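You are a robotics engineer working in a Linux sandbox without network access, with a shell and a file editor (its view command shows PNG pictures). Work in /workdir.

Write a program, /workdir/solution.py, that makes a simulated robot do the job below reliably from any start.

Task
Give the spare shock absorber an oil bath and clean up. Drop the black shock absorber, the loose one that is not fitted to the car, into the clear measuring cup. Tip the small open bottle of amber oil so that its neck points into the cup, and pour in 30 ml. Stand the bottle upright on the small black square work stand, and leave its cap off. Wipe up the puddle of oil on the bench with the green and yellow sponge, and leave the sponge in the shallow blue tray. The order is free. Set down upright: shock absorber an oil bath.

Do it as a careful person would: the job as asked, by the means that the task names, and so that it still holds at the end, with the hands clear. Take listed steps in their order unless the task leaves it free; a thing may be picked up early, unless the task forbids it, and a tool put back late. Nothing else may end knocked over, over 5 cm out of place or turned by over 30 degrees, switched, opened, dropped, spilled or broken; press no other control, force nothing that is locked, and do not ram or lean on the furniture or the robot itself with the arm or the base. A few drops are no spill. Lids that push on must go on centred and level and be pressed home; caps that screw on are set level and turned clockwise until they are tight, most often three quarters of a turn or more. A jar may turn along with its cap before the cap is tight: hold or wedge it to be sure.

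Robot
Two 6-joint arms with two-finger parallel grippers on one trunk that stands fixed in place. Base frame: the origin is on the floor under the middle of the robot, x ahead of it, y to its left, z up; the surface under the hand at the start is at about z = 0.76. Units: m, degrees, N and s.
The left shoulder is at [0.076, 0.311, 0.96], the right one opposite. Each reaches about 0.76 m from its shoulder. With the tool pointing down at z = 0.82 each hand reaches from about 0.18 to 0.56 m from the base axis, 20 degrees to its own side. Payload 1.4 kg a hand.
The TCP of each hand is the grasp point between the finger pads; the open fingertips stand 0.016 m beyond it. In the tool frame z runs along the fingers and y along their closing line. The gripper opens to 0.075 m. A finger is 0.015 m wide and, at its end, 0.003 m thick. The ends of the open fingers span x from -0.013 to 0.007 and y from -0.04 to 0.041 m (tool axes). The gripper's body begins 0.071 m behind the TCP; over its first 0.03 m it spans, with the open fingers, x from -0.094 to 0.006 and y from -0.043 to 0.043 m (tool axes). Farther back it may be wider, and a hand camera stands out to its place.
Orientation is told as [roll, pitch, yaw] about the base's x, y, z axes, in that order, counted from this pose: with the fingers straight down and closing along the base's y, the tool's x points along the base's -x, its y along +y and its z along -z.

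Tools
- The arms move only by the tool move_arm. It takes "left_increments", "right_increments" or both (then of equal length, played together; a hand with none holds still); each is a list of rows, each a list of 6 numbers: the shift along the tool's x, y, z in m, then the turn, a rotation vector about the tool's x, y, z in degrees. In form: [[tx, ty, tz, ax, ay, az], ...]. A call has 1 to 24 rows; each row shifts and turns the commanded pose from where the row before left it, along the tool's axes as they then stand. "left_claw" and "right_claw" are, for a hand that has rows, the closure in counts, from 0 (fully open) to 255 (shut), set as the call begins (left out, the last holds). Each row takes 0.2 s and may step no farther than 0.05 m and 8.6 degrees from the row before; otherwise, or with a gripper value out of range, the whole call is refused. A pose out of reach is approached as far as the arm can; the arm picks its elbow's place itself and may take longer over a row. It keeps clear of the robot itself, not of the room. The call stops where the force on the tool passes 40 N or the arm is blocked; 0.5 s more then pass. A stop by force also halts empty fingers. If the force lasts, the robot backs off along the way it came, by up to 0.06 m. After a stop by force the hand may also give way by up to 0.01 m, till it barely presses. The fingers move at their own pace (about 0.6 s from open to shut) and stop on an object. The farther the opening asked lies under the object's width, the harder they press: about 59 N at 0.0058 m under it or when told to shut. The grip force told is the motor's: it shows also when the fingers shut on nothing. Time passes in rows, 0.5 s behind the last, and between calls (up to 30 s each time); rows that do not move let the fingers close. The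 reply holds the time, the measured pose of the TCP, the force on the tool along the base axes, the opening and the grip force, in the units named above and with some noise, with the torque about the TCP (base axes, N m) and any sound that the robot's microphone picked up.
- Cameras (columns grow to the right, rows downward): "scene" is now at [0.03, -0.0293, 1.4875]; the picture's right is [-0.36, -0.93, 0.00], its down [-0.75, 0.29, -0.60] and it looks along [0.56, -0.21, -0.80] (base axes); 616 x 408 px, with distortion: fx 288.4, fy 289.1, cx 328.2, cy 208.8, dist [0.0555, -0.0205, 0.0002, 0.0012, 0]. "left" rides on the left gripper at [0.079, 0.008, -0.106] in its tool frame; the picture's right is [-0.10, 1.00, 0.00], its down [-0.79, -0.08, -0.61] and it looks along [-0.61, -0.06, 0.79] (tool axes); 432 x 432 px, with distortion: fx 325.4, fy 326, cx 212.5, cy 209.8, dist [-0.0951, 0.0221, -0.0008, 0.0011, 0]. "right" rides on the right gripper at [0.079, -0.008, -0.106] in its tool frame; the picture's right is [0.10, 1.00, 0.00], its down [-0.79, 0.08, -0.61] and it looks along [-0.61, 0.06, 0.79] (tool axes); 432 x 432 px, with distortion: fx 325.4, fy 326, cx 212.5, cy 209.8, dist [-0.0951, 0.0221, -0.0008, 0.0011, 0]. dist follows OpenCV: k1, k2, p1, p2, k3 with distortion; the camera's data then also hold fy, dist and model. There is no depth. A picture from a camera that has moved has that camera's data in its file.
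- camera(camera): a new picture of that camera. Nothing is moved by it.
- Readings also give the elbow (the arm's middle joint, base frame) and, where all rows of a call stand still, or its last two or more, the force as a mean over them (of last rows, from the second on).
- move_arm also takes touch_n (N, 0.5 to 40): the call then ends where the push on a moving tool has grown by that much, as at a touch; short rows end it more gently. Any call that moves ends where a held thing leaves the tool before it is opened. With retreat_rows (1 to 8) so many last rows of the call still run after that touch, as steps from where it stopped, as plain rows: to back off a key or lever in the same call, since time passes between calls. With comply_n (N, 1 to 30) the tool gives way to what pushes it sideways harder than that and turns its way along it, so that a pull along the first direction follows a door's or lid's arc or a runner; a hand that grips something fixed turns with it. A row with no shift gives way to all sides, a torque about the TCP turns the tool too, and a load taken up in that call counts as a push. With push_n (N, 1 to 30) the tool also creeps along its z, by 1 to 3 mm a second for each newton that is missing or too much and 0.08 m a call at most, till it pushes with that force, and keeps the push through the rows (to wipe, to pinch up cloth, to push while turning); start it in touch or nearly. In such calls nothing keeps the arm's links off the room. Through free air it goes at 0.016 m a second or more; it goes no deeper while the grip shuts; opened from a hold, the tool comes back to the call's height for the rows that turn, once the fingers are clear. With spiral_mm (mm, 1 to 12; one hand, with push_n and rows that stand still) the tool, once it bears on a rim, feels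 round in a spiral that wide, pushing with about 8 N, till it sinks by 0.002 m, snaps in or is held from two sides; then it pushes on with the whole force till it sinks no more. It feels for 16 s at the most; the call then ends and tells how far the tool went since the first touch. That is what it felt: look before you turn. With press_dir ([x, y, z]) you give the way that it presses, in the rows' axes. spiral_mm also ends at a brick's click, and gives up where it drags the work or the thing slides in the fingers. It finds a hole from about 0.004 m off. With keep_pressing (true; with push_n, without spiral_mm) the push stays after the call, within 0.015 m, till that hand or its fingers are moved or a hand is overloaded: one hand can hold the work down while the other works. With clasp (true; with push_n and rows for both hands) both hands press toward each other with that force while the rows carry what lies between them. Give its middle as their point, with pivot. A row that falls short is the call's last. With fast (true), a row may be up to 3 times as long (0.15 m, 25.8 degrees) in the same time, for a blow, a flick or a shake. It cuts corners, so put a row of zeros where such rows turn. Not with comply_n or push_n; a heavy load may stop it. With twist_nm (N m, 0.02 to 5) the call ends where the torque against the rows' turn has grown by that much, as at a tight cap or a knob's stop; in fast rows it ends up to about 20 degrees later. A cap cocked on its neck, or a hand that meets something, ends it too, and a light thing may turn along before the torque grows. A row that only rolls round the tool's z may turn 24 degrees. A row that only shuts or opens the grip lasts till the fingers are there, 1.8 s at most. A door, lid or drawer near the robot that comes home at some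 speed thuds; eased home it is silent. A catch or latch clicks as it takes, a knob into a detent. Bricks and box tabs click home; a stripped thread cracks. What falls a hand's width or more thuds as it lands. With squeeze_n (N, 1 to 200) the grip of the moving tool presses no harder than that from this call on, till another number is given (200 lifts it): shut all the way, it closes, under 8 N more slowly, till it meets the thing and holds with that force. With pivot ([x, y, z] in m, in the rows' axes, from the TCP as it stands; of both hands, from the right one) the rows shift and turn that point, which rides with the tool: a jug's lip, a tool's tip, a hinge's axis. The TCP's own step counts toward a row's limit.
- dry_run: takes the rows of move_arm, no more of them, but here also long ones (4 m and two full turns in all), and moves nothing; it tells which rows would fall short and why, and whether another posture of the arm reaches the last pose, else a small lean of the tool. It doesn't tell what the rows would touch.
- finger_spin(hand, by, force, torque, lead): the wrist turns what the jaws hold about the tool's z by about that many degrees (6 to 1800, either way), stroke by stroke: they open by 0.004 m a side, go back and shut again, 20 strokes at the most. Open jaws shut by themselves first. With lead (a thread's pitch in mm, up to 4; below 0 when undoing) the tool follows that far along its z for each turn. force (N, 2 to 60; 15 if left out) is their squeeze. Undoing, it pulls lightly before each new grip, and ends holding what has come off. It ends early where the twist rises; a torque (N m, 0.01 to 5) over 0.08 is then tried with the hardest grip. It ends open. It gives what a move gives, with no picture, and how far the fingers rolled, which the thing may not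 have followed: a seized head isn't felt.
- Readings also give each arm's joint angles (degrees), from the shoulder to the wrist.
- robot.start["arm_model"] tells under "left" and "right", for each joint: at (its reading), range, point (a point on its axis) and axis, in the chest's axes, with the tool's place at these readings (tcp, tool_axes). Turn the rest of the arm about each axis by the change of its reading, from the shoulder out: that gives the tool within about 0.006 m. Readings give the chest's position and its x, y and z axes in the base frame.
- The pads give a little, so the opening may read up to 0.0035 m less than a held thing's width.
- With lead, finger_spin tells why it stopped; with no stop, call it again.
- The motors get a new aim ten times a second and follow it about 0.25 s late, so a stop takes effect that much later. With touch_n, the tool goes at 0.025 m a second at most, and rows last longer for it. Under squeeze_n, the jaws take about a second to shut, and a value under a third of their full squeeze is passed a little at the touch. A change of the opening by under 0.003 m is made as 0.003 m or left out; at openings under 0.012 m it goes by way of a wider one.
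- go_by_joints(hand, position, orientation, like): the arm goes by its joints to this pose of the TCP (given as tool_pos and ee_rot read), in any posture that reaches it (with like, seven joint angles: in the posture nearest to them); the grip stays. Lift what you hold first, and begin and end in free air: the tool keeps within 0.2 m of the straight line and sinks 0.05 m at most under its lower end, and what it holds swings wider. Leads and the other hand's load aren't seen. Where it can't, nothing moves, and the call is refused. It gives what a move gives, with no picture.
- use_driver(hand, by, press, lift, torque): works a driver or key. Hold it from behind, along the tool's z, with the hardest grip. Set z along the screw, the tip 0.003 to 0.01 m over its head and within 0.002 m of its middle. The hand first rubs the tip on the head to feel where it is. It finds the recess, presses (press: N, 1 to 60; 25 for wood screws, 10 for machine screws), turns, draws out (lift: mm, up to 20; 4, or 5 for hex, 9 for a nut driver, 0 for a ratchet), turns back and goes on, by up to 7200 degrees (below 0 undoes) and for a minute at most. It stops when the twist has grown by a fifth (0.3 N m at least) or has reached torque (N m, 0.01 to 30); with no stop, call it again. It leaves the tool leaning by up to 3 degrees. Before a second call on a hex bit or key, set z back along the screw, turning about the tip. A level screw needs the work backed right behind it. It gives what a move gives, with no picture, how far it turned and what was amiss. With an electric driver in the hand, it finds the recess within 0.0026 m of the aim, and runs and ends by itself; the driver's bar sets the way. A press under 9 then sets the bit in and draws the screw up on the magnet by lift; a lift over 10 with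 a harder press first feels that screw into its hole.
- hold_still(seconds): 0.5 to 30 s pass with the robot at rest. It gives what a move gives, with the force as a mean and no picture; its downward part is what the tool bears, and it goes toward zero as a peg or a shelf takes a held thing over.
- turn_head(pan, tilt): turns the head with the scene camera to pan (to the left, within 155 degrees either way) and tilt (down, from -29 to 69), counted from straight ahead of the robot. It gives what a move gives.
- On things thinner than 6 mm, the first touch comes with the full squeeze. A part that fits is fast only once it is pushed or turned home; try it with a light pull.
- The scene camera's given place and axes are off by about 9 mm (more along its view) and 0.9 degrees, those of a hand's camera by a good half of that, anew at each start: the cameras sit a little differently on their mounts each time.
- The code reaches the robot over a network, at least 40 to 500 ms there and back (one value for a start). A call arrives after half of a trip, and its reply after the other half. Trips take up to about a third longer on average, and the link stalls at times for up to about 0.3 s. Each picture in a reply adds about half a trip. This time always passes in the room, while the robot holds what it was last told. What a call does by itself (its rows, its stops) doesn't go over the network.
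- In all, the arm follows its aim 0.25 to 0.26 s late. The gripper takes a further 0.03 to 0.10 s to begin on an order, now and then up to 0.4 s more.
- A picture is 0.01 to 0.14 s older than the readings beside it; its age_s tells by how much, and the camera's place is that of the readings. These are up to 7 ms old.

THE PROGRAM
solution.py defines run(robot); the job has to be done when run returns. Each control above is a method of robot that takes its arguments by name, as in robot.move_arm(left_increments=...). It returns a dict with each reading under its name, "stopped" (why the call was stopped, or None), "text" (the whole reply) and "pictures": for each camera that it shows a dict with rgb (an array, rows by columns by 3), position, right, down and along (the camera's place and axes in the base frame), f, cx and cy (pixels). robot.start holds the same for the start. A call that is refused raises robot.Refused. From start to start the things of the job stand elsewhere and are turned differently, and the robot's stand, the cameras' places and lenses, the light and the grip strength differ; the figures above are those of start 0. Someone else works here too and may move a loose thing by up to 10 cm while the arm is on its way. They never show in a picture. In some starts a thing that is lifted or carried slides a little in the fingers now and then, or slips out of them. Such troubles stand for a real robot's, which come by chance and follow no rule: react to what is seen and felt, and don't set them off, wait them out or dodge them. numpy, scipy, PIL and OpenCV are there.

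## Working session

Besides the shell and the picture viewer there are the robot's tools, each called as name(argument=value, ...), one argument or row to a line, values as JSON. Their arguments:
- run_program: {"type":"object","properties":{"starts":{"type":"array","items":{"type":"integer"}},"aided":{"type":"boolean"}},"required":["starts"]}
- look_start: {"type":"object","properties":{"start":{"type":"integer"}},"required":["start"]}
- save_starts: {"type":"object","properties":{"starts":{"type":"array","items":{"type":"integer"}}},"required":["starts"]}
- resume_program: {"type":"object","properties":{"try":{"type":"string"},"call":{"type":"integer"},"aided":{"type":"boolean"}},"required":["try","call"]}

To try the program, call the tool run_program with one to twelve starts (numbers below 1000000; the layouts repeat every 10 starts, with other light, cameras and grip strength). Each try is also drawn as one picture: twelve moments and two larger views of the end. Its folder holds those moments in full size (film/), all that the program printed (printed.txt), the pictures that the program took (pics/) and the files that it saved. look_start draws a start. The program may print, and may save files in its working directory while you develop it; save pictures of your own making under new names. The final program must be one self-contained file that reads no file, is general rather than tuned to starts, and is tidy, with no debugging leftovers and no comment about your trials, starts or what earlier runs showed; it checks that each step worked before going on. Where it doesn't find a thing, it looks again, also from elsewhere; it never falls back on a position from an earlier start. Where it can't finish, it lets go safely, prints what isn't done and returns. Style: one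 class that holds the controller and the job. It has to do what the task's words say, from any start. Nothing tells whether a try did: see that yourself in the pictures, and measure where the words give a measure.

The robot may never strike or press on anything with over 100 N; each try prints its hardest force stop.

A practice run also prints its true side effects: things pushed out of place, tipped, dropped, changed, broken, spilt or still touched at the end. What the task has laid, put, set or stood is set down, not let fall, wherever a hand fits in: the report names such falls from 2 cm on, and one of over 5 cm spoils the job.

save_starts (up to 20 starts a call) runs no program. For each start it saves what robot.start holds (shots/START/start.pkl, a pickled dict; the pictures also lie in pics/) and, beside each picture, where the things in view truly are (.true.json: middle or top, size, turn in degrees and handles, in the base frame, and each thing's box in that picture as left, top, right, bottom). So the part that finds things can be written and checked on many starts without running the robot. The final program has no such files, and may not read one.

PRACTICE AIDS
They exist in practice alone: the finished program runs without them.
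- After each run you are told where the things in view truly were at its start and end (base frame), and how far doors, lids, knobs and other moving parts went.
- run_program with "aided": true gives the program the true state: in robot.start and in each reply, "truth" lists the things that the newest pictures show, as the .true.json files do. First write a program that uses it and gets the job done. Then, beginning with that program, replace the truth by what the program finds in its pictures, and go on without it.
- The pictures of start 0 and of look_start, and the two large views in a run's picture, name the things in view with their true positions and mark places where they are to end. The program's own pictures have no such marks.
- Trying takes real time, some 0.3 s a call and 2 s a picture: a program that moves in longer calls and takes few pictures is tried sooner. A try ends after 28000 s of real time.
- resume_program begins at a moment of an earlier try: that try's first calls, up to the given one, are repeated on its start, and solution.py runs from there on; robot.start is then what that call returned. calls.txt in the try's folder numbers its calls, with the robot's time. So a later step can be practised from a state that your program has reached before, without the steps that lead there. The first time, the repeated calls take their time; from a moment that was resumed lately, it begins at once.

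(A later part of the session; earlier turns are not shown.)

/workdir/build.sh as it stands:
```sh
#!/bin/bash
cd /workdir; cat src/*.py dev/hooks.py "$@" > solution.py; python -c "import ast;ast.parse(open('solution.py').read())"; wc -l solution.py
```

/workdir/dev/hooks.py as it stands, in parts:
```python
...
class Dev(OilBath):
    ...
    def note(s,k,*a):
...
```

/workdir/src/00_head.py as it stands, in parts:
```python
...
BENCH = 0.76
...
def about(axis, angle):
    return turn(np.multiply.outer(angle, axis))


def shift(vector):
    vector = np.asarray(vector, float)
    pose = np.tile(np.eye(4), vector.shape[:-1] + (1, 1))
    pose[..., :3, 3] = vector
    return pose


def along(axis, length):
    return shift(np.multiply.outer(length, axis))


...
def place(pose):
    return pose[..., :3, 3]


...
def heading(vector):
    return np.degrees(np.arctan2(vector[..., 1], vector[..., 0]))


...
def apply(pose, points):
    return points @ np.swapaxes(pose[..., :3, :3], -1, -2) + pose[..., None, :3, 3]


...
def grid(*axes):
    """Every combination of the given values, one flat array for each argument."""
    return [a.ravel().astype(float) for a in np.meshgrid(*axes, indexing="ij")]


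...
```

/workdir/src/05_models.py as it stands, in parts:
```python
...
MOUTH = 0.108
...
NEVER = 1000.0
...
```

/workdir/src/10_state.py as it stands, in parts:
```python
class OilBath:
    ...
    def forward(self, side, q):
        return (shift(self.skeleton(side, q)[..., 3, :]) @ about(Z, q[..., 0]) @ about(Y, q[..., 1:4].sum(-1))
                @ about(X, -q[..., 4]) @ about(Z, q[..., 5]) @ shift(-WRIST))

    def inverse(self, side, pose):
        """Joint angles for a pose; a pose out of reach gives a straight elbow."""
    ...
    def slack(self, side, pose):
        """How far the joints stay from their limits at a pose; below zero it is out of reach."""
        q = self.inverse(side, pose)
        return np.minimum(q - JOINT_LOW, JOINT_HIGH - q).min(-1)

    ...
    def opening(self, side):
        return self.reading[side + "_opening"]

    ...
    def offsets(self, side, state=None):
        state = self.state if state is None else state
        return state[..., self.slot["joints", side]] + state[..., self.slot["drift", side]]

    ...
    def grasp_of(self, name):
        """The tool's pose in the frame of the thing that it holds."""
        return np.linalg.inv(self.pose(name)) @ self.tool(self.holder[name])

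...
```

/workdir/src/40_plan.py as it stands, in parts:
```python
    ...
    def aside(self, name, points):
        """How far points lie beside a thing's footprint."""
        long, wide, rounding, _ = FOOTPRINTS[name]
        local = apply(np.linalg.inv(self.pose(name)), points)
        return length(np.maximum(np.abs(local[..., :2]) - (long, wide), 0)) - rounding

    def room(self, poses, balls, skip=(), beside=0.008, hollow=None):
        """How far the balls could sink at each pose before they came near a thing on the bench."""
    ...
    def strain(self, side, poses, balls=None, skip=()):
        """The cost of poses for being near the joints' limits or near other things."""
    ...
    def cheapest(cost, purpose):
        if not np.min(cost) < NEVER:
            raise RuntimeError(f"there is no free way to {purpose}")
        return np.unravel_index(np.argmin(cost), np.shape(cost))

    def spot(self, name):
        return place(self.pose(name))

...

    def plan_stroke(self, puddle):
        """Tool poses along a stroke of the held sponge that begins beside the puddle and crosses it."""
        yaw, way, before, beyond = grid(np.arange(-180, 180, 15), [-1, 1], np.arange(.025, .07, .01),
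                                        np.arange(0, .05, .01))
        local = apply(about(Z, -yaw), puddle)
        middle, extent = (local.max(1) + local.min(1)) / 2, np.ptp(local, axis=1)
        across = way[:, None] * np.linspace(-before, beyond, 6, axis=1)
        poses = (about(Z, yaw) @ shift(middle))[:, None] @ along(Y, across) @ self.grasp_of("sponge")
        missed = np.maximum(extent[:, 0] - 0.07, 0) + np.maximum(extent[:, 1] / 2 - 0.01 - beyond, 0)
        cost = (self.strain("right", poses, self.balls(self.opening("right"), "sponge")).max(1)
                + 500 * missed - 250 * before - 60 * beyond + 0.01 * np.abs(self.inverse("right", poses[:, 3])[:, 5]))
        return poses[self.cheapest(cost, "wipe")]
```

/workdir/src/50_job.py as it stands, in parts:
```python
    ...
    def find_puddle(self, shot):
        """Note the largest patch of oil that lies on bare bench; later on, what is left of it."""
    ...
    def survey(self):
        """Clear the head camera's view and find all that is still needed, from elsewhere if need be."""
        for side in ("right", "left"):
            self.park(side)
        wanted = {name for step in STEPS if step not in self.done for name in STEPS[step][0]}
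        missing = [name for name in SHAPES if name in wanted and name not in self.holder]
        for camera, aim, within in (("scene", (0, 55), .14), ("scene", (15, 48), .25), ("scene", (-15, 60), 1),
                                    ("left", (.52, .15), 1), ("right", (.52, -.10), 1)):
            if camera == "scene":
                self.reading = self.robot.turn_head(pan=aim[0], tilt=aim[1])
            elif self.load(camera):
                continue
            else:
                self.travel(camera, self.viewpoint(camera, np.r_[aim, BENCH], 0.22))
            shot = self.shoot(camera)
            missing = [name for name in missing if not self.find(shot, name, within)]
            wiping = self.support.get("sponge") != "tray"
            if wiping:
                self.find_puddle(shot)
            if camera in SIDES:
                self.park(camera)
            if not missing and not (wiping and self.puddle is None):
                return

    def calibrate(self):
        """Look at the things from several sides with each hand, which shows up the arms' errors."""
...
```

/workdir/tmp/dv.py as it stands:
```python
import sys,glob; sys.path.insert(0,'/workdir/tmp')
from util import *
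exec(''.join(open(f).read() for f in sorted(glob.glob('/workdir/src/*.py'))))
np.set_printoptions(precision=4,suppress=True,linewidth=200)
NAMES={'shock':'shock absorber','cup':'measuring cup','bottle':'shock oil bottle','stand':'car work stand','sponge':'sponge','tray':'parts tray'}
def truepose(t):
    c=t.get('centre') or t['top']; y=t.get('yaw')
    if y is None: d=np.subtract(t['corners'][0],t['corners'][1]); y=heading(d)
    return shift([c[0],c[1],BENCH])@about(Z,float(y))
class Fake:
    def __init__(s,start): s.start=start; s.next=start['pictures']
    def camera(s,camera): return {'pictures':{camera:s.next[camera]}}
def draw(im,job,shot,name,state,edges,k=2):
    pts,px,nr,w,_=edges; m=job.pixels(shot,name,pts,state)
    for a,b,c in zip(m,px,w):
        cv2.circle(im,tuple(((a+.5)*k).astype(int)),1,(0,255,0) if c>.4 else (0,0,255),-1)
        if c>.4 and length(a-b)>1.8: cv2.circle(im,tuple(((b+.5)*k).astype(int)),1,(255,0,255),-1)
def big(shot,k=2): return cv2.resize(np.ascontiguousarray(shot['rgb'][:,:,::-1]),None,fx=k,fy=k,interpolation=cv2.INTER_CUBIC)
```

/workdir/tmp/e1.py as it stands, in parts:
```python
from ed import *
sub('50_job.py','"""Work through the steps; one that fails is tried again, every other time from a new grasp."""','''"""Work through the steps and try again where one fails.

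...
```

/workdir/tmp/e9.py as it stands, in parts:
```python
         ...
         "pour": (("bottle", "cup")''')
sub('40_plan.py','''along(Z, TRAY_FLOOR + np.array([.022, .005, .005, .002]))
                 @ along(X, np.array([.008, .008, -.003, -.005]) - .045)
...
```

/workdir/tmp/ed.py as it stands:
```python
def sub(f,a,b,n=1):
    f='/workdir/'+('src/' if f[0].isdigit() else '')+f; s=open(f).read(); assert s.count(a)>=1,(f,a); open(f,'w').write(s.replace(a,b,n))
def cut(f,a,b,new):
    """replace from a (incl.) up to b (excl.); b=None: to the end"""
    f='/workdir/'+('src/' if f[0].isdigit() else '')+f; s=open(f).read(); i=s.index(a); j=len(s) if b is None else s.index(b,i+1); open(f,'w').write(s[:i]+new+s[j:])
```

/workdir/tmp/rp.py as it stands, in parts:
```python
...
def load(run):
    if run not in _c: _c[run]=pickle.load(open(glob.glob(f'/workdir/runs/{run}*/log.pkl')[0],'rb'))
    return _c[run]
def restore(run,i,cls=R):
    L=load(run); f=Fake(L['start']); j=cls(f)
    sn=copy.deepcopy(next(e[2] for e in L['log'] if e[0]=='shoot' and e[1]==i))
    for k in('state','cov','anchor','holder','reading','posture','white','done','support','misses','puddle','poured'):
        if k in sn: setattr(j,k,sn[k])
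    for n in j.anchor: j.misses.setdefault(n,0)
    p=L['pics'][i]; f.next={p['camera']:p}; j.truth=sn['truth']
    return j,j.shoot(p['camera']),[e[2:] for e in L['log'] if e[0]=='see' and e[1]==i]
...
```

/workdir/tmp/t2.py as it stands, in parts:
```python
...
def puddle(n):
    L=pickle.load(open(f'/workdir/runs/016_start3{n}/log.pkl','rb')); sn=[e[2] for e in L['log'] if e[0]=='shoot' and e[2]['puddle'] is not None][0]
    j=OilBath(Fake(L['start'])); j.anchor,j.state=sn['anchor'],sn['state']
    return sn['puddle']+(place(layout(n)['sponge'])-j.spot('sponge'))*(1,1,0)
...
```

```bash
cd /workdir && cat src/10_state.py && cat tmp/t3.py && cat tmp/ed.py
```

```text
class OilBath:
    """The controller (kinematics, estimate, vision, motion, planning) and the job that it does."""

    def __init__(self, robot):
        self.robot = robot
        self.reading = start = robot.start
        chest = np.array(start["chest position"])
        self.shoulder, self.mount = {}, {}
        for side in SIDES:
            points = np.array(start["arm_model"][side]["point"]) @ np.array(start["chest axes"]) + chest
            self.shoulder[side] = np.r_[points[0, :2], points[1, 2]]
            self.mount[side] = np.linalg.inv(self.read_pose(side)) @ self.told_pose(start["pictures"][side])
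        self.command = {side: self.read_pose(side) for side in SIDES}
        self.lead = dict.fromkeys(SIDES, 0.0)
        self.posture = {side: self.joints(side) for side in SIDES}

        spreads = {("mount", "scene"): [.005, .005, .008, .6, .6, .6]}
        for side in SIDES:
            spreads["joints", side] = [.5, .6, .6, 2, 2, 2]
            spreads["drift", side] = DRIFT
            spreads["mount", side] = [.003, .003, .005, .4, .4, .4]
        spreads.update({name: np.zeros(6) for name in SHAPES})
        self.slot = {key: slice(6 * i, 6 * i + 6) for i, key in enumerate(spreads)}
        self.cov = np.diag(np.concatenate(list(spreads.values())) ** 2)
        self.state = np.zeros(len(self.cov))
        self.anchor = {}
        self.holder = {}
        self.support = {}
        self.origin = {}
        self.misses = {}
        self.white = {}
        self.shots = {}
        self.done = set()
        self.poured = 0.0
        self.puddle = None

    # ---------------------------------------------------------------- kinematics

    def skeleton(self, side, q):
        """Shoulder, elbow and the two joints of the wrist."""
        slopes = np.radians(np.cumsum(q[..., 1:4], -1))
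        links = np.stack([np.sin(slopes), 0 * slopes, np.cos(slopes)], -1) * [[UPPER_ARM], [FOREARM], [WRIST_LINK]]
        points = SHOULDER_OFFSET * X + np.tri(4, 3, -1) @ links
        return apply(shift(self.shoulder[side]) @ about(Z, q[..., 0]), points)

    def forward(self, side, q):
        return (shift(self.skeleton(side, q)[..., 3, :]) @ about(Z, q[..., 0]) @ about(Y, q[..., 1:4].sum(-1))
                @ about(X, -q[..., 4]) @ about(Z, q[..., 5]) @ shift(-WRIST))

    def inverse(self, side, pose):
        """Joint angles for a pose; a pose out of reach gives a straight elbow."""
        wrist = place(pose @ shift(WRIST)) - self.shoulder[side]
        azimuth = heading(wrist)
        local = about(Z, -azimuth) @ pose
        pitch = np.arctan2(local[..., 0, 2], local[..., 2, 2]) % (2 * np.pi)
        yaw = np.arcsin(np.clip(local[..., 1, 2], -1, 1))
        roll = heading((about(X, np.degrees(yaw)) @ about(Y, -np.degrees(pitch)) @ local)[..., :3, 0])
        out = length(wrist[..., :2]) - SHOULDER_OFFSET - WRIST_LINK * np.sin(pitch)
        up = wrist[..., 2] - WRIST_LINK * np.cos(pitch)
        elbow = np.arccos(np.clip((out ** 2 + up ** 2 - UPPER_ARM ** 2 - FOREARM ** 2)
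                                  / (2 * UPPER_ARM * FOREARM), -1, 1))
        shoulder = np.arctan2(out, up) - np.arctan2(FOREARM * np.sin(elbow), UPPER_ARM + FOREARM * np.cos(elbow))
        return np.stack([azimuth, *np.degrees([shoulder, elbow, pitch - shoulder - elbow, yaw]), roll], -1)

    def slack(self, side, pose):
        """How far the joints stay from their limits at a pose; below zero it is out of reach."""
        q = self.inverse(side, pose)
        return np.minimum(q - JOINT_LOW, JOINT_HIGH - q).min(-1)

    def read_pose(self, side):
        roll, pitch, yaw = self.reading[side + "_ee_rot"]
        return shift(self.reading[side + "_tool_pos"]) @ about(Z, yaw) @ about(Y, pitch) @ hand(0, 0, roll)

    def joints(self, side):
        return self.inverse(side, self.read_pose(side))

    def opening(self, side):
        return self.reading[side + "_opening"]

    # ---------------------------------------------------------------- estimate

    def offsets(self, side, state=None):
        state = self.state if state is None else state
        return state[..., self.slot["joints", side]] + state[..., self.slot["drift", side]]

    def tool(self, side, state=None):
        return self.forward(side, self.joints(side) + self.offsets(side, state))

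    def pose(self, name, state=None):
        """Where a thing is; the name of an arm stands for its tool."""
        if name in SIDES:
            return self.tool(name, state)
        if name not in self.anchor:
            raise RuntimeError(f"the {name} has not been found")
        state = self.state if state is None else state
        pose = self.anchor[name] @ nudge(state[..., self.slot[name]])
        return self.tool(self.holder[name], state) @ pose if name in self.holder else pose

    def grasp_of(self, name):
        """The tool's pose in the frame of the thing that it holds."""
        return np.linalg.inv(self.pose(name)) @ self.tool(self.holder[name])

    def loosened(self, name, spread):
        """The covariance with all that was known of one thing replaced by this spread."""
        cov, slot = self.cov.copy(), self.slot[name]
        cov[slot], cov[:, slot] = 0, 0
        cov[slot, slot] = np.diag(np.square(spread))
        return cov

    def spread(self, name, size=1.0):
        """How far a thing may have got from where it is believed to be."""
        if name in self.holder:
            return size * np.array([.015, .003, .015, 3, 15, 0 if name in ROUND else 5])
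        if self.support.get(name) == "tray":
            return size * np.array([.03, .03, .01, 15, 15, 15])
        return size * np.array([.03, .03, 0, 0, 0, 0 if name in ROUND else 15])

    def assume(self, name, pose, on=None, size=1.0):
        """Start afresh with a thing at this pose: on the bench, on another thing or on an arm."""
        self.holder.pop(name, None)
        self.support.pop(name, None)
        if on in SIDES:
            self.holder[name] = on
            pose = np.linalg.inv(self.tool(on)) @ pose
        elif on:
            self.support[name] = on
        self.anchor[name] = pose
        self.misses[name] = 0
        self.state[self.slot[name]] = 0
        self.cov = self.loosened(name, self.spread(name, size))

    def jostle(self, name, size):
        """Allow that a touch has shifted a thing."""
        self.cov[self.slot[name], self.slot[name]] += np.diag(self.spread(name, size) ** 2)

    def age(self, side):
        """The part of an arm's error that goes with its posture fades as the arm moves on."""
        q, slot = self.joints(side), self.slot["drift", side]
        kept = np.exp(-length(q - self.posture[side]) / 60 - 0.02)
        self.posture[side] = q
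        self.state[slot] *= kept
        self.cov[slot] *= kept
        self.cov[:, slot] *= kept
        self.cov[slot, slot] += np.diag((1 - kept ** 2) * DRIFT ** 2)

    def correct(self, shot, name, edges, state, cov, rounds=2):
        """Robust iterated Kalman update by edges: new state, covariance and how surprising it was."""
        points, pixels, normals, weights, scale = edges
        steps = np.vstack([np.zeros(len(state)), 1e-5 * np.eye(len(state))])
        depth = length(place(self.pose(name, state)) - place(self.camera(shot, state)))
        shared = 0.25 + (0.0004 * shot["f"] / depth) ** 2
        for _ in range(rounds):
            misses = ((self.pixels(shot, name, points, state + steps) - pixels) * normals).sum(-1)
            slope = (misses[1:] - misses[0]).T / 1e-5
            trust = weights / (1 + (misses[0] / scale) ** 2) + 1e-4
            noise = np.diag(0.5 * max(1, len(points) / 25) / trust) + shared * (1 + normals @ normals.T)
            expected = slope @ cov @ slope.T
            gain = np.linalg.solve(expected + noise, slope @ cov).T
            news = slope @ (state - self.state) - misses[0]
            state = self.state + gain @ news
        pull = np.linalg.solve(expected + noise, news)
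        cov = cov - gain @ slope @ cov
        return state, (cov + cov.T) / 2, pull @ expected @ pull

"""planner stress: one thing moved by up to 10 cm"""
__name__='x'; exec(open('tmp/t2.py').read())
seed=int(sys.argv[1]); rng=np.random.default_rng(seed); fails={}; N=0
LAY={n:layout(n) for n in range(10)}
t0=time.time()
while time.time()-t0<float(sys.argv[2]):
    n=int(rng.integers(10)); name=rng.choice(['cup','bottle','shock','sponge','tray','stand'],p=[.25,.2,.15,.15,.15,.1])
    job=OilBath(Fake(shot(n))); job.shoot('scene'); job.shots['scene']['colour'][:]=1
    for k,v in LAY[n].items(): job.assume(k,v)
    job.puddle=puddle(n)
    a=rng.uniform(0,2*np.pi); d=rng.uniform(.04,.10)*np.array([np.cos(a),np.sin(a),0]); job.assume(name,shift(d)@LAY[n][name])
    pts=apply(job.pose(name),CLOUDS[name])
    if min(job.aside(o,pts).min() for o in job.standing([name]))<.03 or cdist(pts[:,:2],job.puddle[:,:2]).min()<.01 or pts[:,0].max()>job.spot('stand')[0]+.06 or pts[:,0].min()<.33: continue
    N+=1; setpose(job,"right",shift([.25,-.5,1.03])@hand(0,10),.075); setpose(job,"left",shift([.25,.5,1.03])@hand(0,10),.075)
    def part(label,f):
        try: f()
        except RuntimeError as e: print(n,name,np.round(d[:2]*100),np.round(job.spot(name)[:2],2),label,e,flush=True); fails[name,label]=fails.get((name,label),0)+1
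    def sponge():
        job.hover_over=None
        T=job.pose('sponge')@job.plan_sponge()[-1]; sethold(job,'sponge',T,'right'); job.plan_stroke(job.puddle); P,c=job.tray_options(job.grasp_of('sponge')); i=job.cheapest(c,'tray'); van(job,'right','tray',P[i][0])
        job.assume("sponge",job.pose("tray")@along(Z,.012)@about(Y,-8.*np.sign(job.pose('tray')[0,0])),"tray"); job.viewpoint('right',job.spot('sponge')+.016*Z,.13); job.plan_press()
    part('sponge',sponge); job.assume("sponge",job.pose("tray")@along(Z,.003),"tray"); setpose(job,"right",shift([.25,-.5,1.03])@hand(0,10),.075)
    def bottle():
        job.viewpoint('left',job.spot('bottle')+.054*Z,.13)
        T=job.pose('bottle')@job.plan_bottle()[-1]; sethold(job,'bottle',T,'left'); job.plan_pour(); P,c=job.stand_options(job.grasp_of('bottle')); van(job,'left','stand',P[job.cheapest(c,'stand')])
    part('bottle',bottle); job.assume('bottle',job.pose('stand')@along(Z,.05),'stand'); setpose(job,"left",shift([.25,.5,1.03])@hand(0,10),.075)
    def shock():
        T=job.pose('shock')@job.plan_shock()[-1]; sethold(job,'shock',T,'left'); P,c=job.bath_options(job.grasp_of('shock')); van(job,'left','cup',P[job.cheapest(c,'bath')])
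    part('shock',shock)
print(N,fails)
def sub(f,a,b,n=1):
    f='/workdir/'+('src/' if f[0].isdigit() else '')+f; s=open(f).read(); assert s.count(a)>=1,(f,a); open(f,'w').write(s.replace(a,b,n))
def cut(f,a,b,new):
    """replace from a (incl.) up to b (excl.); b=None: to the end"""
    f='/workdir/'+('src/' if f[0].isdigit() else '')+f; s=open(f).read(); i=s.index(a); j=len(s) if b is None else s.index(b,i+1); open(f,'w').write(s[:i]+new+s[j:])
```

```bash
cd /workdir/tmp && cat > w1.py <<'E'
from rp import *
run='023_start102'
j,sh,sees=restore(run,10)
for n in j.anchor:
    if n not in j.holder: print(n,j.spot(n))
print('puddle',j.puddle.mean(0),np.ptp(j.puddle,axis=0))
j.find_puddle(sh)
print('puddle',j.puddle.mean(0),np.ptp(j.puddle,axis=0))
st=j.plan_stroke(j.puddle)
print('grasp',j.grasp_of('sponge'))
balls=j.balls(j.opening('right'),'sponge')
for p in st:
    c=apply(p,balls[:,:3]); a=j.aside('bottle',c)-balls[:,3]
    low=c[:,2]-balls[:,3]<BENCH+MOUTH
    k=np.argmin(np.where(low,a,1))
    print(place(p),'room',j.room(p,balls),'aside',a[k],k,c[k], 'sponge mid',place(p@np.linalg.inv(j.grasp_of('sponge'))),heading((p@np.linalg.inv(j.grasp_of('sponge')))[:3,0]))
L=load(run)
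on=False
for e in L['log']:
    if e[0]=='shoot': on=e[1]==10
    if e[0]=='sent' and on:
        r=e[3]; print(r['t'],e[1],r[e[1]+'_tool_pos'],r[e[1]+'_ee_rot'],r[e[1]+'_contact_force'],{k:(v.get('centre'),v.get('tilt'),v['t']) for k,v in e[5].items() if k in('shock oil bottle','sponge')})
        for p in e[2]:
            pt=j.forward('right',j.inverse('right',p)+j.offsets('right'))
            c=apply(pt,balls[:,:3]); a=j.aside('bottle',c)-balls[:,3]; low=c[:,2]-balls[:,3]<BENCH+MOUTH; k=np.argmin(np.where(low,a,1))
            print('      ',np.round(place(pt),3),'room %.3f'%j.room(pt,balls),'aside %.3f'%(a[k] if low.any() else 1),k,np.round(c[k],3))
E
python w1.py; ls ../runs/023_start102/film
```

```text
tray [ 0.5419 -0.1688  0.76  ]
stand [0.6613 0.0982 0.76  ]
shock [0.4972 0.1946 0.76  ]
bottle [ 0.568  -0.0291  0.76  ]
cup [0.5505 0.2727 0.76  ]
puddle [0.4824 0.0291 0.76  ] [0.045 0.066 0.   ]
puddle [0.5001 0.017  0.76  ] [0.015 0.021 0.   ]
grasp [[-0.9476 -0.0001  0.3195 -0.0037]
 [ 0.0004  1.      0.0017  0.    ]
 [-0.3195  0.0018 -0.9476  0.033 ]
 [ 0.      0.      0.      1.    ]]
[ 0.5291 -0.0413  0.793 ] room -0.10799999999999998 aside -0.012029739646565611 20 [ 0.5794 -0.0467  0.8595] sponge mid [ 0.5324 -0.0394  0.76  ] 29.999999999999996
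[ 0.5186 -0.0231  0.793 ] room -0.10799999999999998 aside -0.03191668254631227 20 [ 0.5689 -0.0285  0.8595] sponge mid [ 0.5219 -0.0213  0.76  ] 29.999999999999996
[ 0.5081 -0.0049  0.793 ] room -0.10799999999999998 aside -0.011914570573021106 20 [ 0.5584 -0.0103  0.8595] sponge mid [ 0.5114 -0.0031  0.76  ] 29.999999999999996
[0.4976 0.0133 0.793 ] room -0.06193316745137045 aside 0.00907157106092846 20 [0.5479 0.0079 0.8595] sponge mid [0.5009 0.0151 0.76  ] 29.999999999999996
[0.4871 0.0314 0.793 ] room 0.0005982139840627898 aside 0.03006693942906533 20 [0.5374 0.0261 0.8595] sponge mid [0.4904 0.0333 0.76  ] 29.999999999999996
[0.4766 0.0496 0.793 ] room 0.06335651118455532 aside 0.051064621609592895 20 [0.5269 0.0443 0.8595] sponge mid [0.4799 0.0515 0.76  ] 29.999999999999996
65.3 right [0.544, -0.0322, 0.8217] [3.5, -23.0, 28.9] [-2.4, -1.9, 0.8] {'shock oil bottle': ([0.631, 0.006, 0.782], 90, 65.3), 'sponge': ([0.551, -0.032, 0.804], None, 65.3)}
       [ 0.277 -0.5    1.024] room 0.167 aside 1.000 0 [ 0.275 -0.479  1.009]
       [ 0.302 -0.495  1.018] room 0.191 aside 1.000 0 [ 0.299 -0.474  1.003]
       [ 0.327 -0.487  1.011] room 0.257 aside 1.000 0 [ 0.324 -0.466  0.996]
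       [ 0.352 -0.476  1.004] room 0.325 aside 1.000 0 [ 0.349 -0.456  0.989]
       [ 0.378 -0.463  0.995] room 0.392 aside 1.000 0 [ 0.374 -0.442  0.98 ]
       [ 0.404 -0.445  0.986] room 0.458 aside 1.000 0 [ 0.4   -0.425  0.971]
       [ 0.43  -0.424  0.975] room 0.523 aside 1.000 0 [ 0.425 -0.404  0.96 ]
       [ 0.454 -0.399  0.963] room 0.561 aside 1.000 0 [ 0.449 -0.379  0.948]
       [ 0.477 -0.371  0.95 ] room 0.443 aside 1.000 0 [ 0.471 -0.351  0.935]
       [ 0.497 -0.339  0.937] room 0.320 aside 1.000 0 [ 0.491 -0.319  0.921]
       [ 0.514 -0.304  0.922] room 0.197 aside 1.000 0 [ 0.507 -0.285  0.907]
       [ 0.527 -0.268  0.907] room 0.098 aside 1.000 0 [ 0.52  -0.249  0.892]
       [ 0.537 -0.231  0.891] room 0.075 aside 0.141 59 [ 0.571 -0.192  0.857]
       [ 0.543 -0.194  0.879] room 0.064 aside 0.103 59 [ 0.576 -0.153  0.845]
       [ 0.543 -0.159  0.891] room 0.076 aside 0.067 59 [ 0.575 -0.117  0.857]
       [ 0.542 -0.131  0.907] room 0.095 aside 1.000 0 [ 0.534 -0.112  0.892]
       [ 0.54  -0.099  0.927] room 0.028 aside 1.000 0 [ 0.532 -0.08   0.912]
       [ 0.534 -0.068  0.915] room 0.017 aside 1.000 0 [ 0.526 -0.048  0.901]
       [ 0.528 -0.041  0.923] room 0.028 aside 1.000 0 [ 0.52  -0.021  0.909]
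       [ 0.527 -0.041  0.882] room -0.016 aside -0.004 53 [ 0.581 -0.041  0.852]
       [ 0.527 -0.041  0.856] room -0.043 aside -0.005 48 [ 0.579 -0.042  0.857]
       [ 0.527 -0.042  0.83 ] room -0.070 aside -0.006 17 [ 0.562 -0.052  0.868]
       [ 0.529 -0.041  0.809] room -0.093 aside -0.013 20 [ 0.579 -0.046  0.875]
       [ 0.529 -0.041  0.809] room -0.093 aside -0.013 20 [ 0.579 -0.046  0.875]
69.1 right [0.4898, 0.0539, 0.7991] [3.1, -21.4, 28.7] [-10.2, -9.5, 1.7] {'shock oil bottle': ([0.643, 0.033, 0.782], 90, 69.1), 'sponge': ([0.498, 0.05, 0.778], None, 69.1)}
       [ 0.531 -0.04   0.802] room -0.098 aside -0.013 20 [ 0.58  -0.045  0.869]
       [ 0.528 -0.041  0.796] room -0.105 aside -0.013 20 [ 0.579 -0.046  0.863]
       [ 0.525 -0.041  0.791] room -0.111 aside -0.015 20 [ 0.576 -0.046  0.857]
       [ 0.521 -0.034  0.787] room -0.114 aside -0.022 20 [ 0.572 -0.039  0.853]
       [ 0.517 -0.028  0.783] room -0.118 aside -0.030 20 [ 0.568 -0.032  0.849]
       [ 0.513 -0.019  0.782] room -0.120 aside -0.026 20 [ 0.564 -0.024  0.848]
       [ 0.509 -0.01   0.785] room -0.116 aside -0.016 20 [ 0.56  -0.014  0.852]
       [ 0.504 -0.     0.785] room -0.115 aside -0.006 20 [ 0.555 -0.005  0.852]
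       [0.499 0.008 0.785] room -0.086 aside 0.005 20 [0.549 0.003 0.852]
       [0.494 0.017 0.785] room -0.057 aside 0.014 20 [0.544 0.012 0.852]
       [0.489 0.025 0.785] room -0.030 aside 0.023 20 [0.54  0.02  0.852]
       [0.485 0.032 0.785] room -0.006 aside 0.031 20 [0.536 0.027 0.852]
       [0.482 0.038 0.785] room 0.016 aside 0.039 20 [0.532 0.033 0.852]
       [0.478 0.044 0.785] room 0.036 aside 0.045 20 [0.529 0.039 0.852]
       [0.475 0.049 0.785] room 0.055 aside 0.052 25 [0.502 0.033 0.881]
       [0.475 0.049 0.785] room 0.055 aside 0.052 25 [0.502 0.033 0.881]
71.6 right [0.5284, -0.0117, 0.7984] [4.6, -22.2, 29.3] [-0.1, 2.6, 0.5] {'shock oil bottle': ([0.643, 0.033, 0.782], 90, 71.6), 'sponge': ([0.532, -0.009, 0.777], None, 71.6)}
       [0.487 0.041 0.798] room 0.032 aside 0.038 20 [0.536 0.035 0.866]
       [0.49  0.034 0.798] room 0.009 aside 0.031 20 [0.539 0.028 0.865]
       [0.495 0.026 0.797] room -0.019 aside 0.021 20 [0.544 0.02  0.865]
       [0.499 0.016 0.797] room -0.051 aside 0.011 20 [0.549 0.01  0.864]
       [0.504 0.007 0.796] room -0.083 aside -0.000 20 [0.554 0.001 0.863]
       [ 0.509 -0.003  0.796] room -0.105 aside -0.011 20 [ 0.559 -0.009  0.863]
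       [ 0.513 -0.011  0.795] room -0.105 aside -0.020 20 [ 0.563 -0.017  0.862]
       [ 0.517 -0.018  0.795] room -0.106 aside -0.027 20 [ 0.567 -0.024  0.861]
       [ 0.52  -0.024  0.794] room -0.106 aside -0.031 20 [ 0.57  -0.03   0.861]
       [ 0.52  -0.024  0.794] room -0.106 aside -0.031 20 [ 0.57  -0.03   0.861]
74.2 right [0.49, 0.0535, 0.7993] [3.1, -21.4, 28.8] [-6.3, -7.1, 0.3] {'shock oil bottle': ([0.643, 0.033, 0.782], 90, 74.2), 'sponge': ([0.498, 0.049, 0.778], None, 74.2)}
       [ 0.515 -0.013  0.793] room -0.108 aside -0.023 20 [ 0.565 -0.019  0.86 ]
       [ 0.511 -0.006  0.79 ] room -0.111 aside -0.015 20 [ 0.561 -0.012  0.856]
       [0.506 0.001 0.787] room -0.109 aside -0.006 20 [ 0.556 -0.004  0.854]
       [0.5   0.01  0.787] room -0.080 aside 0.005 20 [0.55  0.005 0.854]
       [0.494 0.019 0.787] room -0.049 aside 0.016 20 [0.544 0.014 0.853]
       [0.488 0.028 0.786] room -0.018 aside 0.027 20 [0.539 0.023 0.853]
       [0.483 0.036 0.786] room 0.008 aside 0.036 20 [0.534 0.031 0.852]
       [0.479 0.042 0.785] room 0.031 aside 0.044 20 [0.529 0.037 0.852]
       [0.475 0.048 0.785] room 0.050 aside 0.051 20 [0.526 0.043 0.852]
       [0.475 0.048 0.785] room 0.050 aside 0.051 20 [0.526 0.043 0.852]
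75.7 right [0.4874, 0.0541, 0.8381] [3.3, -22.7, 28.8] [-2.2, -3.0, -2.3] {'shock oil bottle': ([0.643, 0.033, 0.782], 90, 75.7), 'sponge': ([0.495, 0.051, 0.814], None, 75.7)}
       [0.479 0.051 0.808] room 0.078 aside 0.051 20 [0.527 0.045 0.875]
       [0.481 0.052 0.823] room 0.097 aside 0.059 17 [0.516 0.042 0.861]
       [0.481 0.052 0.834] room 0.109 aside 0.059 17 [0.515 0.041 0.873]
       [0.481 0.052 0.843] room 0.117 aside 0.062 16 [0.502 0.034 0.873]
       [0.481 0.052 0.843] room 0.117 aside 0.062 16 [0.502 0.034 0.873]
00_0s.png
01_65s.png
02_148s.png
03_224s.png
04_303s.png
05_350s.png
06_409s.png
07_446s.png
08_479s.png
09_510s.png
10_559s.png
11_569s.png
```

```bash
cd /workdir/tmp && cat > w2.py <<'E'
from rp import *
run='023_start102'
j,sh,sees=restore(run,10)
old=j.puddle.copy()
j.find_puddle(sh)
for puddle in (old,j.puddle):
    yaw, way, before, beyond = grid(np.arange(-180, 180, 15), [-1, 1], [.025,.045], [0])
    local = apply(about(Z, -yaw), puddle)
    middle, extent = (local.max(1) + local.min(1)) / 2, np.ptp(local, axis=1)
    across = way[:, None] * np.linspace(-before, beyond, 6, axis=1)
    poses = (about(Z, yaw) @ shift(middle))[:, None] @ along(Y, across) @ j.grasp_of("sponge")
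    room=j.room(poses,j.balls(j.opening("right"), "sponge")).min(1); sl=j.slack('right',poses).min(1)
    for k in range(0,len(yaw),4): print(yaw[k],np.round(room[k:k+4],3),np.round(sl[k:k+4]))
    print()
L=load(run)
for e in L['log']:
    if e[0]=='sent' and 41<e[3]['t']<54:
        r=e[3]; print(r['t'],e[1],r[e[1]+'_tool_pos'],r[e[1]+'_ee_rot'],r[e[1]+'_contact_force'],{k:(v.get('centre'),v.get('tilt'),v['t']) for k,v in e[5].items() if k in('shock oil bottle','sponge')})
E
python w2.py
```

```text
-180.0 [-0.056 -0.057 -0.034 -0.034] [-29. -30. -27. -27.]
-165.0 [-0.087 -0.108 -0.03  -0.03 ] [-43. -45. -41. -41.]
-150.0 [-0.085 -0.108 -0.01  -0.01 ] [-57. -59. -55. -55.]
-135.0 [-0.042 -0.093  0.028  0.028] [-55. -55. -58. -60.]
-120.0 [-0.015 -0.075  0.059  0.059] [-42. -42. -44. -46.]
-105.0 [-0.047 -0.106  0.027  0.027] [-27. -27. -30. -31.]
-90.0 [-0.08  -0.108 -0.008 -0.008] [-17. -17. -17. -17.]
-75.0 [-0.084 -0.099 -0.033 -0.033] [-17. -17. -17. -17.]
-60.0 [-0.055 -0.055 -0.045 -0.045] [-17. -17. -17. -17.]
-45.0 [-0.026 -0.026 -0.028 -0.028] [-17. -17. -17. -17.]
-30.0 [-0.016 -0.016 -0.019 -0.021] [-17. -17.   4.   4.]
-15.0 [-0.027 -0.027 -0.028 -0.028] [-17. -17.  14.  14.]
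0.0 [-0.037 -0.037 -0.064 -0.064] [  6. -17.  20.  20.]
15.0 [-0.029 -0.029 -0.09  -0.108] [16.  8. 24. 24.]
30.0 [-0.005 -0.005 -0.08  -0.108] [21. 18. 23. 23.]
45.0 [ 0.035  0.035 -0.034 -0.085] [23. 23. 21. 18.]
60.0 [ 0.039  0.039 -0.028 -0.077] [22. 22. 15.  6.]
75.0 [ 0.01   0.01  -0.065 -0.108] [ 20.  20.   6. -17.]
90.0 [-0.016 -0.016 -0.084 -0.108] [ 15.  15. -17. -17.]
105.0 [-0.03  -0.03  -0.081 -0.101] [  6.   6. -17. -17.]
120.0 [-0.043 -0.043 -0.057 -0.057] [-17. -17. -17. -17.]
135.0 [-0.03  -0.029 -0.029 -0.029] [-17. -17. -17. -17.]
150.0 [-0.022 -0.023 -0.017 -0.017] [-17. -17. -17. -17.]
165.0 [-0.02  -0.032 -0.02  -0.02 ] [-17. -17. -17. -17.]

-180.0 [-0.108 -0.108 -0.096 -0.096] [-31. -32. -28. -28.]
-165.0 [-0.108 -0.108 -0.088 -0.088] [-45. -47. -43. -43.]
-150.0 [-0.108 -0.108 -0.062 -0.062] [-59. -61. -57. -57.]
-135.0 [-0.089 -0.108 -0.026 -0.026] [-53. -53. -56. -58.]
-120.0 [-0.078 -0.091 -0.003 -0.003] [-40. -40. -42. -44.]
-105.0 [-0.102 -0.108 -0.032 -0.032] [-25. -25. -27. -29.]
-90.0 [-0.108 -0.108 -0.065 -0.065] [-17. -17. -17. -17.]
-75.0 [-0.108 -0.108 -0.093 -0.093] [-17. -17. -17. -17.]
-60.0 [-0.106 -0.106 -0.102 -0.102] [-17. -17. -17. -17.]
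-45.0 [-0.084 -0.084 -0.088 -0.088] [-17. -17. -17. -17.]
-30.0 [-0.078 -0.078 -0.082 -0.083] [-17. -17.  -3.  -3.]
-15.0 [-0.092 -0.092 -0.092 -0.094] [-17. -17.   8.   8.]
0.0 [-0.1   -0.1   -0.108 -0.108] [ -2. -17.  15.  15.]
15.0 [-0.086 -0.086 -0.108 -0.108] [11.  1. 19. 19.]
30.0 [-0.056 -0.056 -0.108 -0.108] [18. 15. 20. 20.]
45.0 [-0.018 -0.018 -0.082 -0.108] [20. 20. 16. 12.]
60.0 [-0.015 -0.015 -0.08  -0.101] [17. 17.  8. -7.]
75.0 [-0.051 -0.051 -0.108 -0.108] [ 13.  13. -11. -17.]
90.0 [-0.077 -0.077 -0.108 -0.108] [  6.   6. -17. -17.]
105.0 [-0.091 -0.091 -0.108 -0.108] [ -9.  -9. -17. -17.]
120.0 [-0.1   -0.1   -0.106 -0.106] [-17. -17. -17. -17.]
135.0 [-0.09  -0.09  -0.088 -0.088] [-17. -17. -17. -17.]
150.0 [-0.085 -0.085 -0.07  -0.07 ] [-17. -17. -17. -17.]
165.0 [-0.084 -0.098 -0.084 -0.084] [-17. -17. -17. -17.]

41.9 right [0.4152, -0.1311, 0.8323] [4.3, -21.1, 7.4] [-0.8, -0.1, -2.7] {'shock oil bottle': ([0.575, -0.028, 0.814], 0, 41.9), 'sponge': ([0.421, -0.134, 0.811], None, 41.9)}
45.0 right [0.4266, 0.067, 0.8171] [3.1, -21.3, 59.0] [0.6, 0.2, 1.2] {'shock oil bottle': ([0.575, -0.028, 0.814], 0, 45.0), 'sponge': ([0.433, 0.064, 0.794], None, 45.0)}
47.8 right [0.4836, 0.0387, 0.7996] [2.8, -22.7, 59.4] [-6.9, -4.0, 1.4] {'shock oil bottle': ([0.575, -0.028, 0.814], 0, 47.8), 'sponge': ([0.486, 0.04, 0.778], None, 47.8)}
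49.7 right [0.4464, 0.0607, 0.7998] [1.5, -23.1, 59.2] [6.6, 3.7, 0.8] {'shock oil bottle': ([0.575, -0.028, 0.814], 0, 49.7), 'sponge': ([0.454, 0.057, 0.777], None, 49.7)}
51.7 right [0.4818, 0.0378, 0.7993] [3.0, -22.2, 59.4] [-8.0, -3.9, 0.1] {'shock oil bottle': ([0.575, -0.028, 0.814], 0, 51.7), 'sponge': ([0.484, 0.039, 0.778], None, 51.7)}
53.3 right [0.4836, 0.0324, 0.8368] [3.1, -21.7, 59.2] [-0.2, -0.7, -1.6] {'shock oil bottle': ([0.575, -0.028, 0.814], 0, 53.3), 'sponge': ([0.487, 0.032, 0.812], None, 53.3)}
```

```bash
cd /workdir/tmp && python - <<'E'
from ed import *
cut('40_plan.py','    def plan_stroke(self, puddle):',None,'''    def plan_stroke(self, puddle):
        """Tool poses along a stroke of the held sponge that begins beside the puddle and covers most of it."""
        yaw, way, offset, before, beyond = grid(np.arange(-180, 180, 15), [-1, 1], [-.02, 0, .02],
                                                np.arange(.025, .07, .01), np.arange(-.01, .05, .01))
        local = apply(about(Z, -yaw), puddle)
        middle = (local.max(1) + local.min(1)) / 2 + np.outer(offset, X)
        local = local - middle[:, None]
        missed = ((np.abs(local[..., 0]) > 0.037) | (way[:, None] * local[..., 1] > beyond[:, None] + 0.015)).mean(1)
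        across = way[:, None] * np.linspace(-before, beyond, 6, axis=1)
        poses = (about(Z, yaw) @ shift(middle))[:, None] @ along(Y, across) @ self.grasp_of("sponge")
        cost = (self.strain("right", poses, self.balls(self.opening("right"), "sponge")).max(1)
                + 60 * missed + NEVER * (missed > 0.3) + 250 * (0.065 - before) + 60 * (0.04 - beyond)
                + 150 * np.abs(offset) + 0.01 * np.abs(self.inverse("right", poses[:, 3])[:, 5]))
        self.note("stroke", *(a[np.argmin(cost)] for a in (yaw, way, offset, before, beyond, missed, cost)))
        return poses[self.cheapest(cost, "wipe")]

''')
sub('50_job.py','''            if not missing and not (wiping and self.puddle is None):
                return
''','''            if not missing and not (wiping and self.puddle is None):
                return
        self.misses.update(dict.fromkeys(missing, 0))
''')
E
cd .. && tail -c 300 src/40_plan.py | cat -A | tail -5; head -3 src/45_dose.py; ./build.sh; cat tmp/t2.py; cat tmp/dv.py
```

```text
* (0.065 - before) + 60 * (0.04 - beyond)$
                + 150 * np.abs(offset) + 0.01 * np.abs(self.inverse("right", poses[:, 3])[:, 5]))$
        self.note("stroke", *(a[np.argmin(cost)] for a in (yaw, way, offset, before, beyond, missed, cost)))$
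        return poses[self.cheapest(cost, "wipe")]$
$
    # ---------------------------------------------------------------- dosing

    def oil_in_cup(self, shot):
1462 solution.py
exec(open('tmp/dv.py').read())
import time
def layout(n):
    T={}
    for m in range(n,60,10):
      for c in ['scene','left','right']:
        for t in json.load(open(f'/workdir/shots/{m}/pics/000_{c}.true.json'))['things']: T.setdefault(t['name'],t)
    return {k:truepose(T[v]) for k,v in NAMES.items()}
import pickle,functools
@functools.cache
def puddle(n):
    L=pickle.load(open(f'/workdir/runs/016_start3{n}/log.pkl','rb')); sn=[e[2] for e in L['log'] if e[0]=='shoot' and e[2]['puddle'] is not None][0]
    j=OilBath(Fake(L['start'])); j.anchor,j.state=sn['anchor'],sn['state']
    return sn['puddle']+(place(layout(n)['sponge'])-j.spot('sponge'))*(1,1,0)
def desc(T):
    z=T[:3,2]; y=T[:3,1]; yaw=heading(y)-90; L=about(Z,-yaw)@T
    return f"y{(yaw+180)%360-180:.0f} l{np.degrees(np.arctan2(L[0,2],np.hypot(L[1,2],L[2,2]))):.0f} s{np.degrees(np.arcsin(y[2])):.0f}"
def sethold(job,name,T,side):
    q=job.inverse(side,T); r=Rotation.from_matrix((T@about(Y,180.))[:3,:3]).as_euler('xyz',degrees=True)
    job.reading=dict(job.reading,**{side+'_tool_pos':place(T),side+'_ee_rot':r,side+'_opening':{'bottle':.043,'shock':.015,'sponge':.04}[name]})
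    P=job.pose(name); yaw=heading(T[:3,1])-90
    if name=='bottle': P=shift(place(P))@about(Z,yaw)
    elif P[:3,1]@T[:3,1]<0: P=P@about(Z,180.)
    job.assume(name,P,side)
def setpose(job,side,T,op):
    r=Rotation.from_matrix((T@about(Y,180.))[:3,:3]).as_euler('xyz',degrees=True)
    job.reading=dict(job.reading,**{side+'_tool_pos':place(T),side+'_ee_rot':r,side+'_opening':op})
def van(job,side,name,goal):
    job.shoot(side); V=job.vantage(side,name,goal); sh=job.shots[side]
    px=job.lens(sh,apply(np.linalg.inv(V@job.mount[side])@job.pose(name),CLOUDS[name]))
    return f"van{np.round((place(V)-place(goal))*100).astype(int)}b{length(rotvec(np.linalg.inv(goal)@V)):.0f} hid{job.sample(sh['hidden'].astype(np.float32),px,1).mean():.2f}"
if __name__=='__main__':
  for n in range(10):
    job=OilBath(Fake(shot(n))); t=time.time(); job.shoot('scene'); job.shots['scene']['colour'][:]=1
    for k,v in layout(n).items(): job.assume(k,v)
    job.note=lambda k,*a: print('   ',k,*[np.round(x,3) for x in a])
    job.puddle=puddle(n)
    T=job.pose('sponge')@job.plan_sponge()[-1]; sethold(job,'sponge',T,'right'); P,c=job.tray_options(job.grasp_of('sponge')); i=c.argmin()
    o=[n,'sponge',desc(T),'tray',desc(P[i][0]),desc(P[i][3]),round(c[i],1),van(job,'right','tray',P[i][0])]
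    W=job.plan_stroke(job.puddle); o+=['wipe',desc(W[0]),round(length(place(W[0])-place(W[-1])),3)]
    job.assume("sponge",job.pose("tray")@along(Z,.006),"tray"); o+=["press",desc(job.plan_presses()[0])]; setpose(job,"right",shift([.25,-.5,1.03])@hand(0,10),.075)
    T=job.pose('bottle')@job.plan_bottle()[-1]; sethold(job,'bottle',T,'left'); job.plan_pour(); P,c=job.stand_options(job.grasp_of('bottle'))
    o+=['\n  bottle',desc(T),'stand',round(c.min(),1),van(job,'left','stand',P[c.argmin()])]; job.assume('bottle',job.pose('stand')@along(Z,.05),'stand')
    T=job.pose('shock')@job.plan_shock()[-1]; sethold(job,'shock',T,'left'); g=job.grasp_of('shock'); P,c=job.bath_options(g); i=c.argmin(); S=P[i]@np.linalg.inv(g)
    o+=['| shock',desc(T),'in',desc(P[i]),'tilt',round(np.degrees(np.arccos(S[2,0]))),'tip',round((apply(S,np.array([[-.0305,0,.008]]))[0,2]-BENCH)*1000),round(c[i],1),van(job,'left','cup',P[i]),f'{time.time()-t:.1f}s']
    print(*o)
import sys,glob; sys.path.insert(0,'/workdir/tmp')
from util import *
exec(''.join(open(f).read() for f in sorted(glob.glob('/workdir/src/*.py'))))
np.set_printoptions(precision=4,suppress=True,linewidth=200)
NAMES={'shock':'shock absorber','cup':'measuring cup','bottle':'shock oil bottle','stand':'car work stand','sponge':'sponge','tray':'parts tray'}
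def truepose(t):
    c=t.get('centre') or t['top']; y=t.get('yaw')
    if y is None: d=np.subtract(t['corners'][0],t['corners'][1]); y=heading(d)
    return shift([c[0],c[1],BENCH])@about(Z,float(y))
class Fake:
    def __init__(s,start): s.start=start; s.next=start['pictures']
    def camera(s,camera): return {'pictures':{camera:s.next[camera]}}
def draw(im,job,shot,name,state,edges,k=2):
    pts,px,nr,w,_=edges; m=job.pixels(shot,name,pts,state)
    for a,b,c in zip(m,px,w):
        cv2.circle(im,tuple(((a+.5)*k).astype(int)),1,(0,255,0) if c>.4 else (0,0,255),-1)
        if c>.4 and length(a-b)>1.8: cv2.circle(im,tuple(((b+.5)*k).astype(int)),1,(255,0,255),-1)
def big(shot,k=2): return cv2.resize(np.ascontiguousarray(shot['rgb'][:,:,::-1]),None,fx=k,fy=k,interpolation=cv2.INTER_CUBIC)
```

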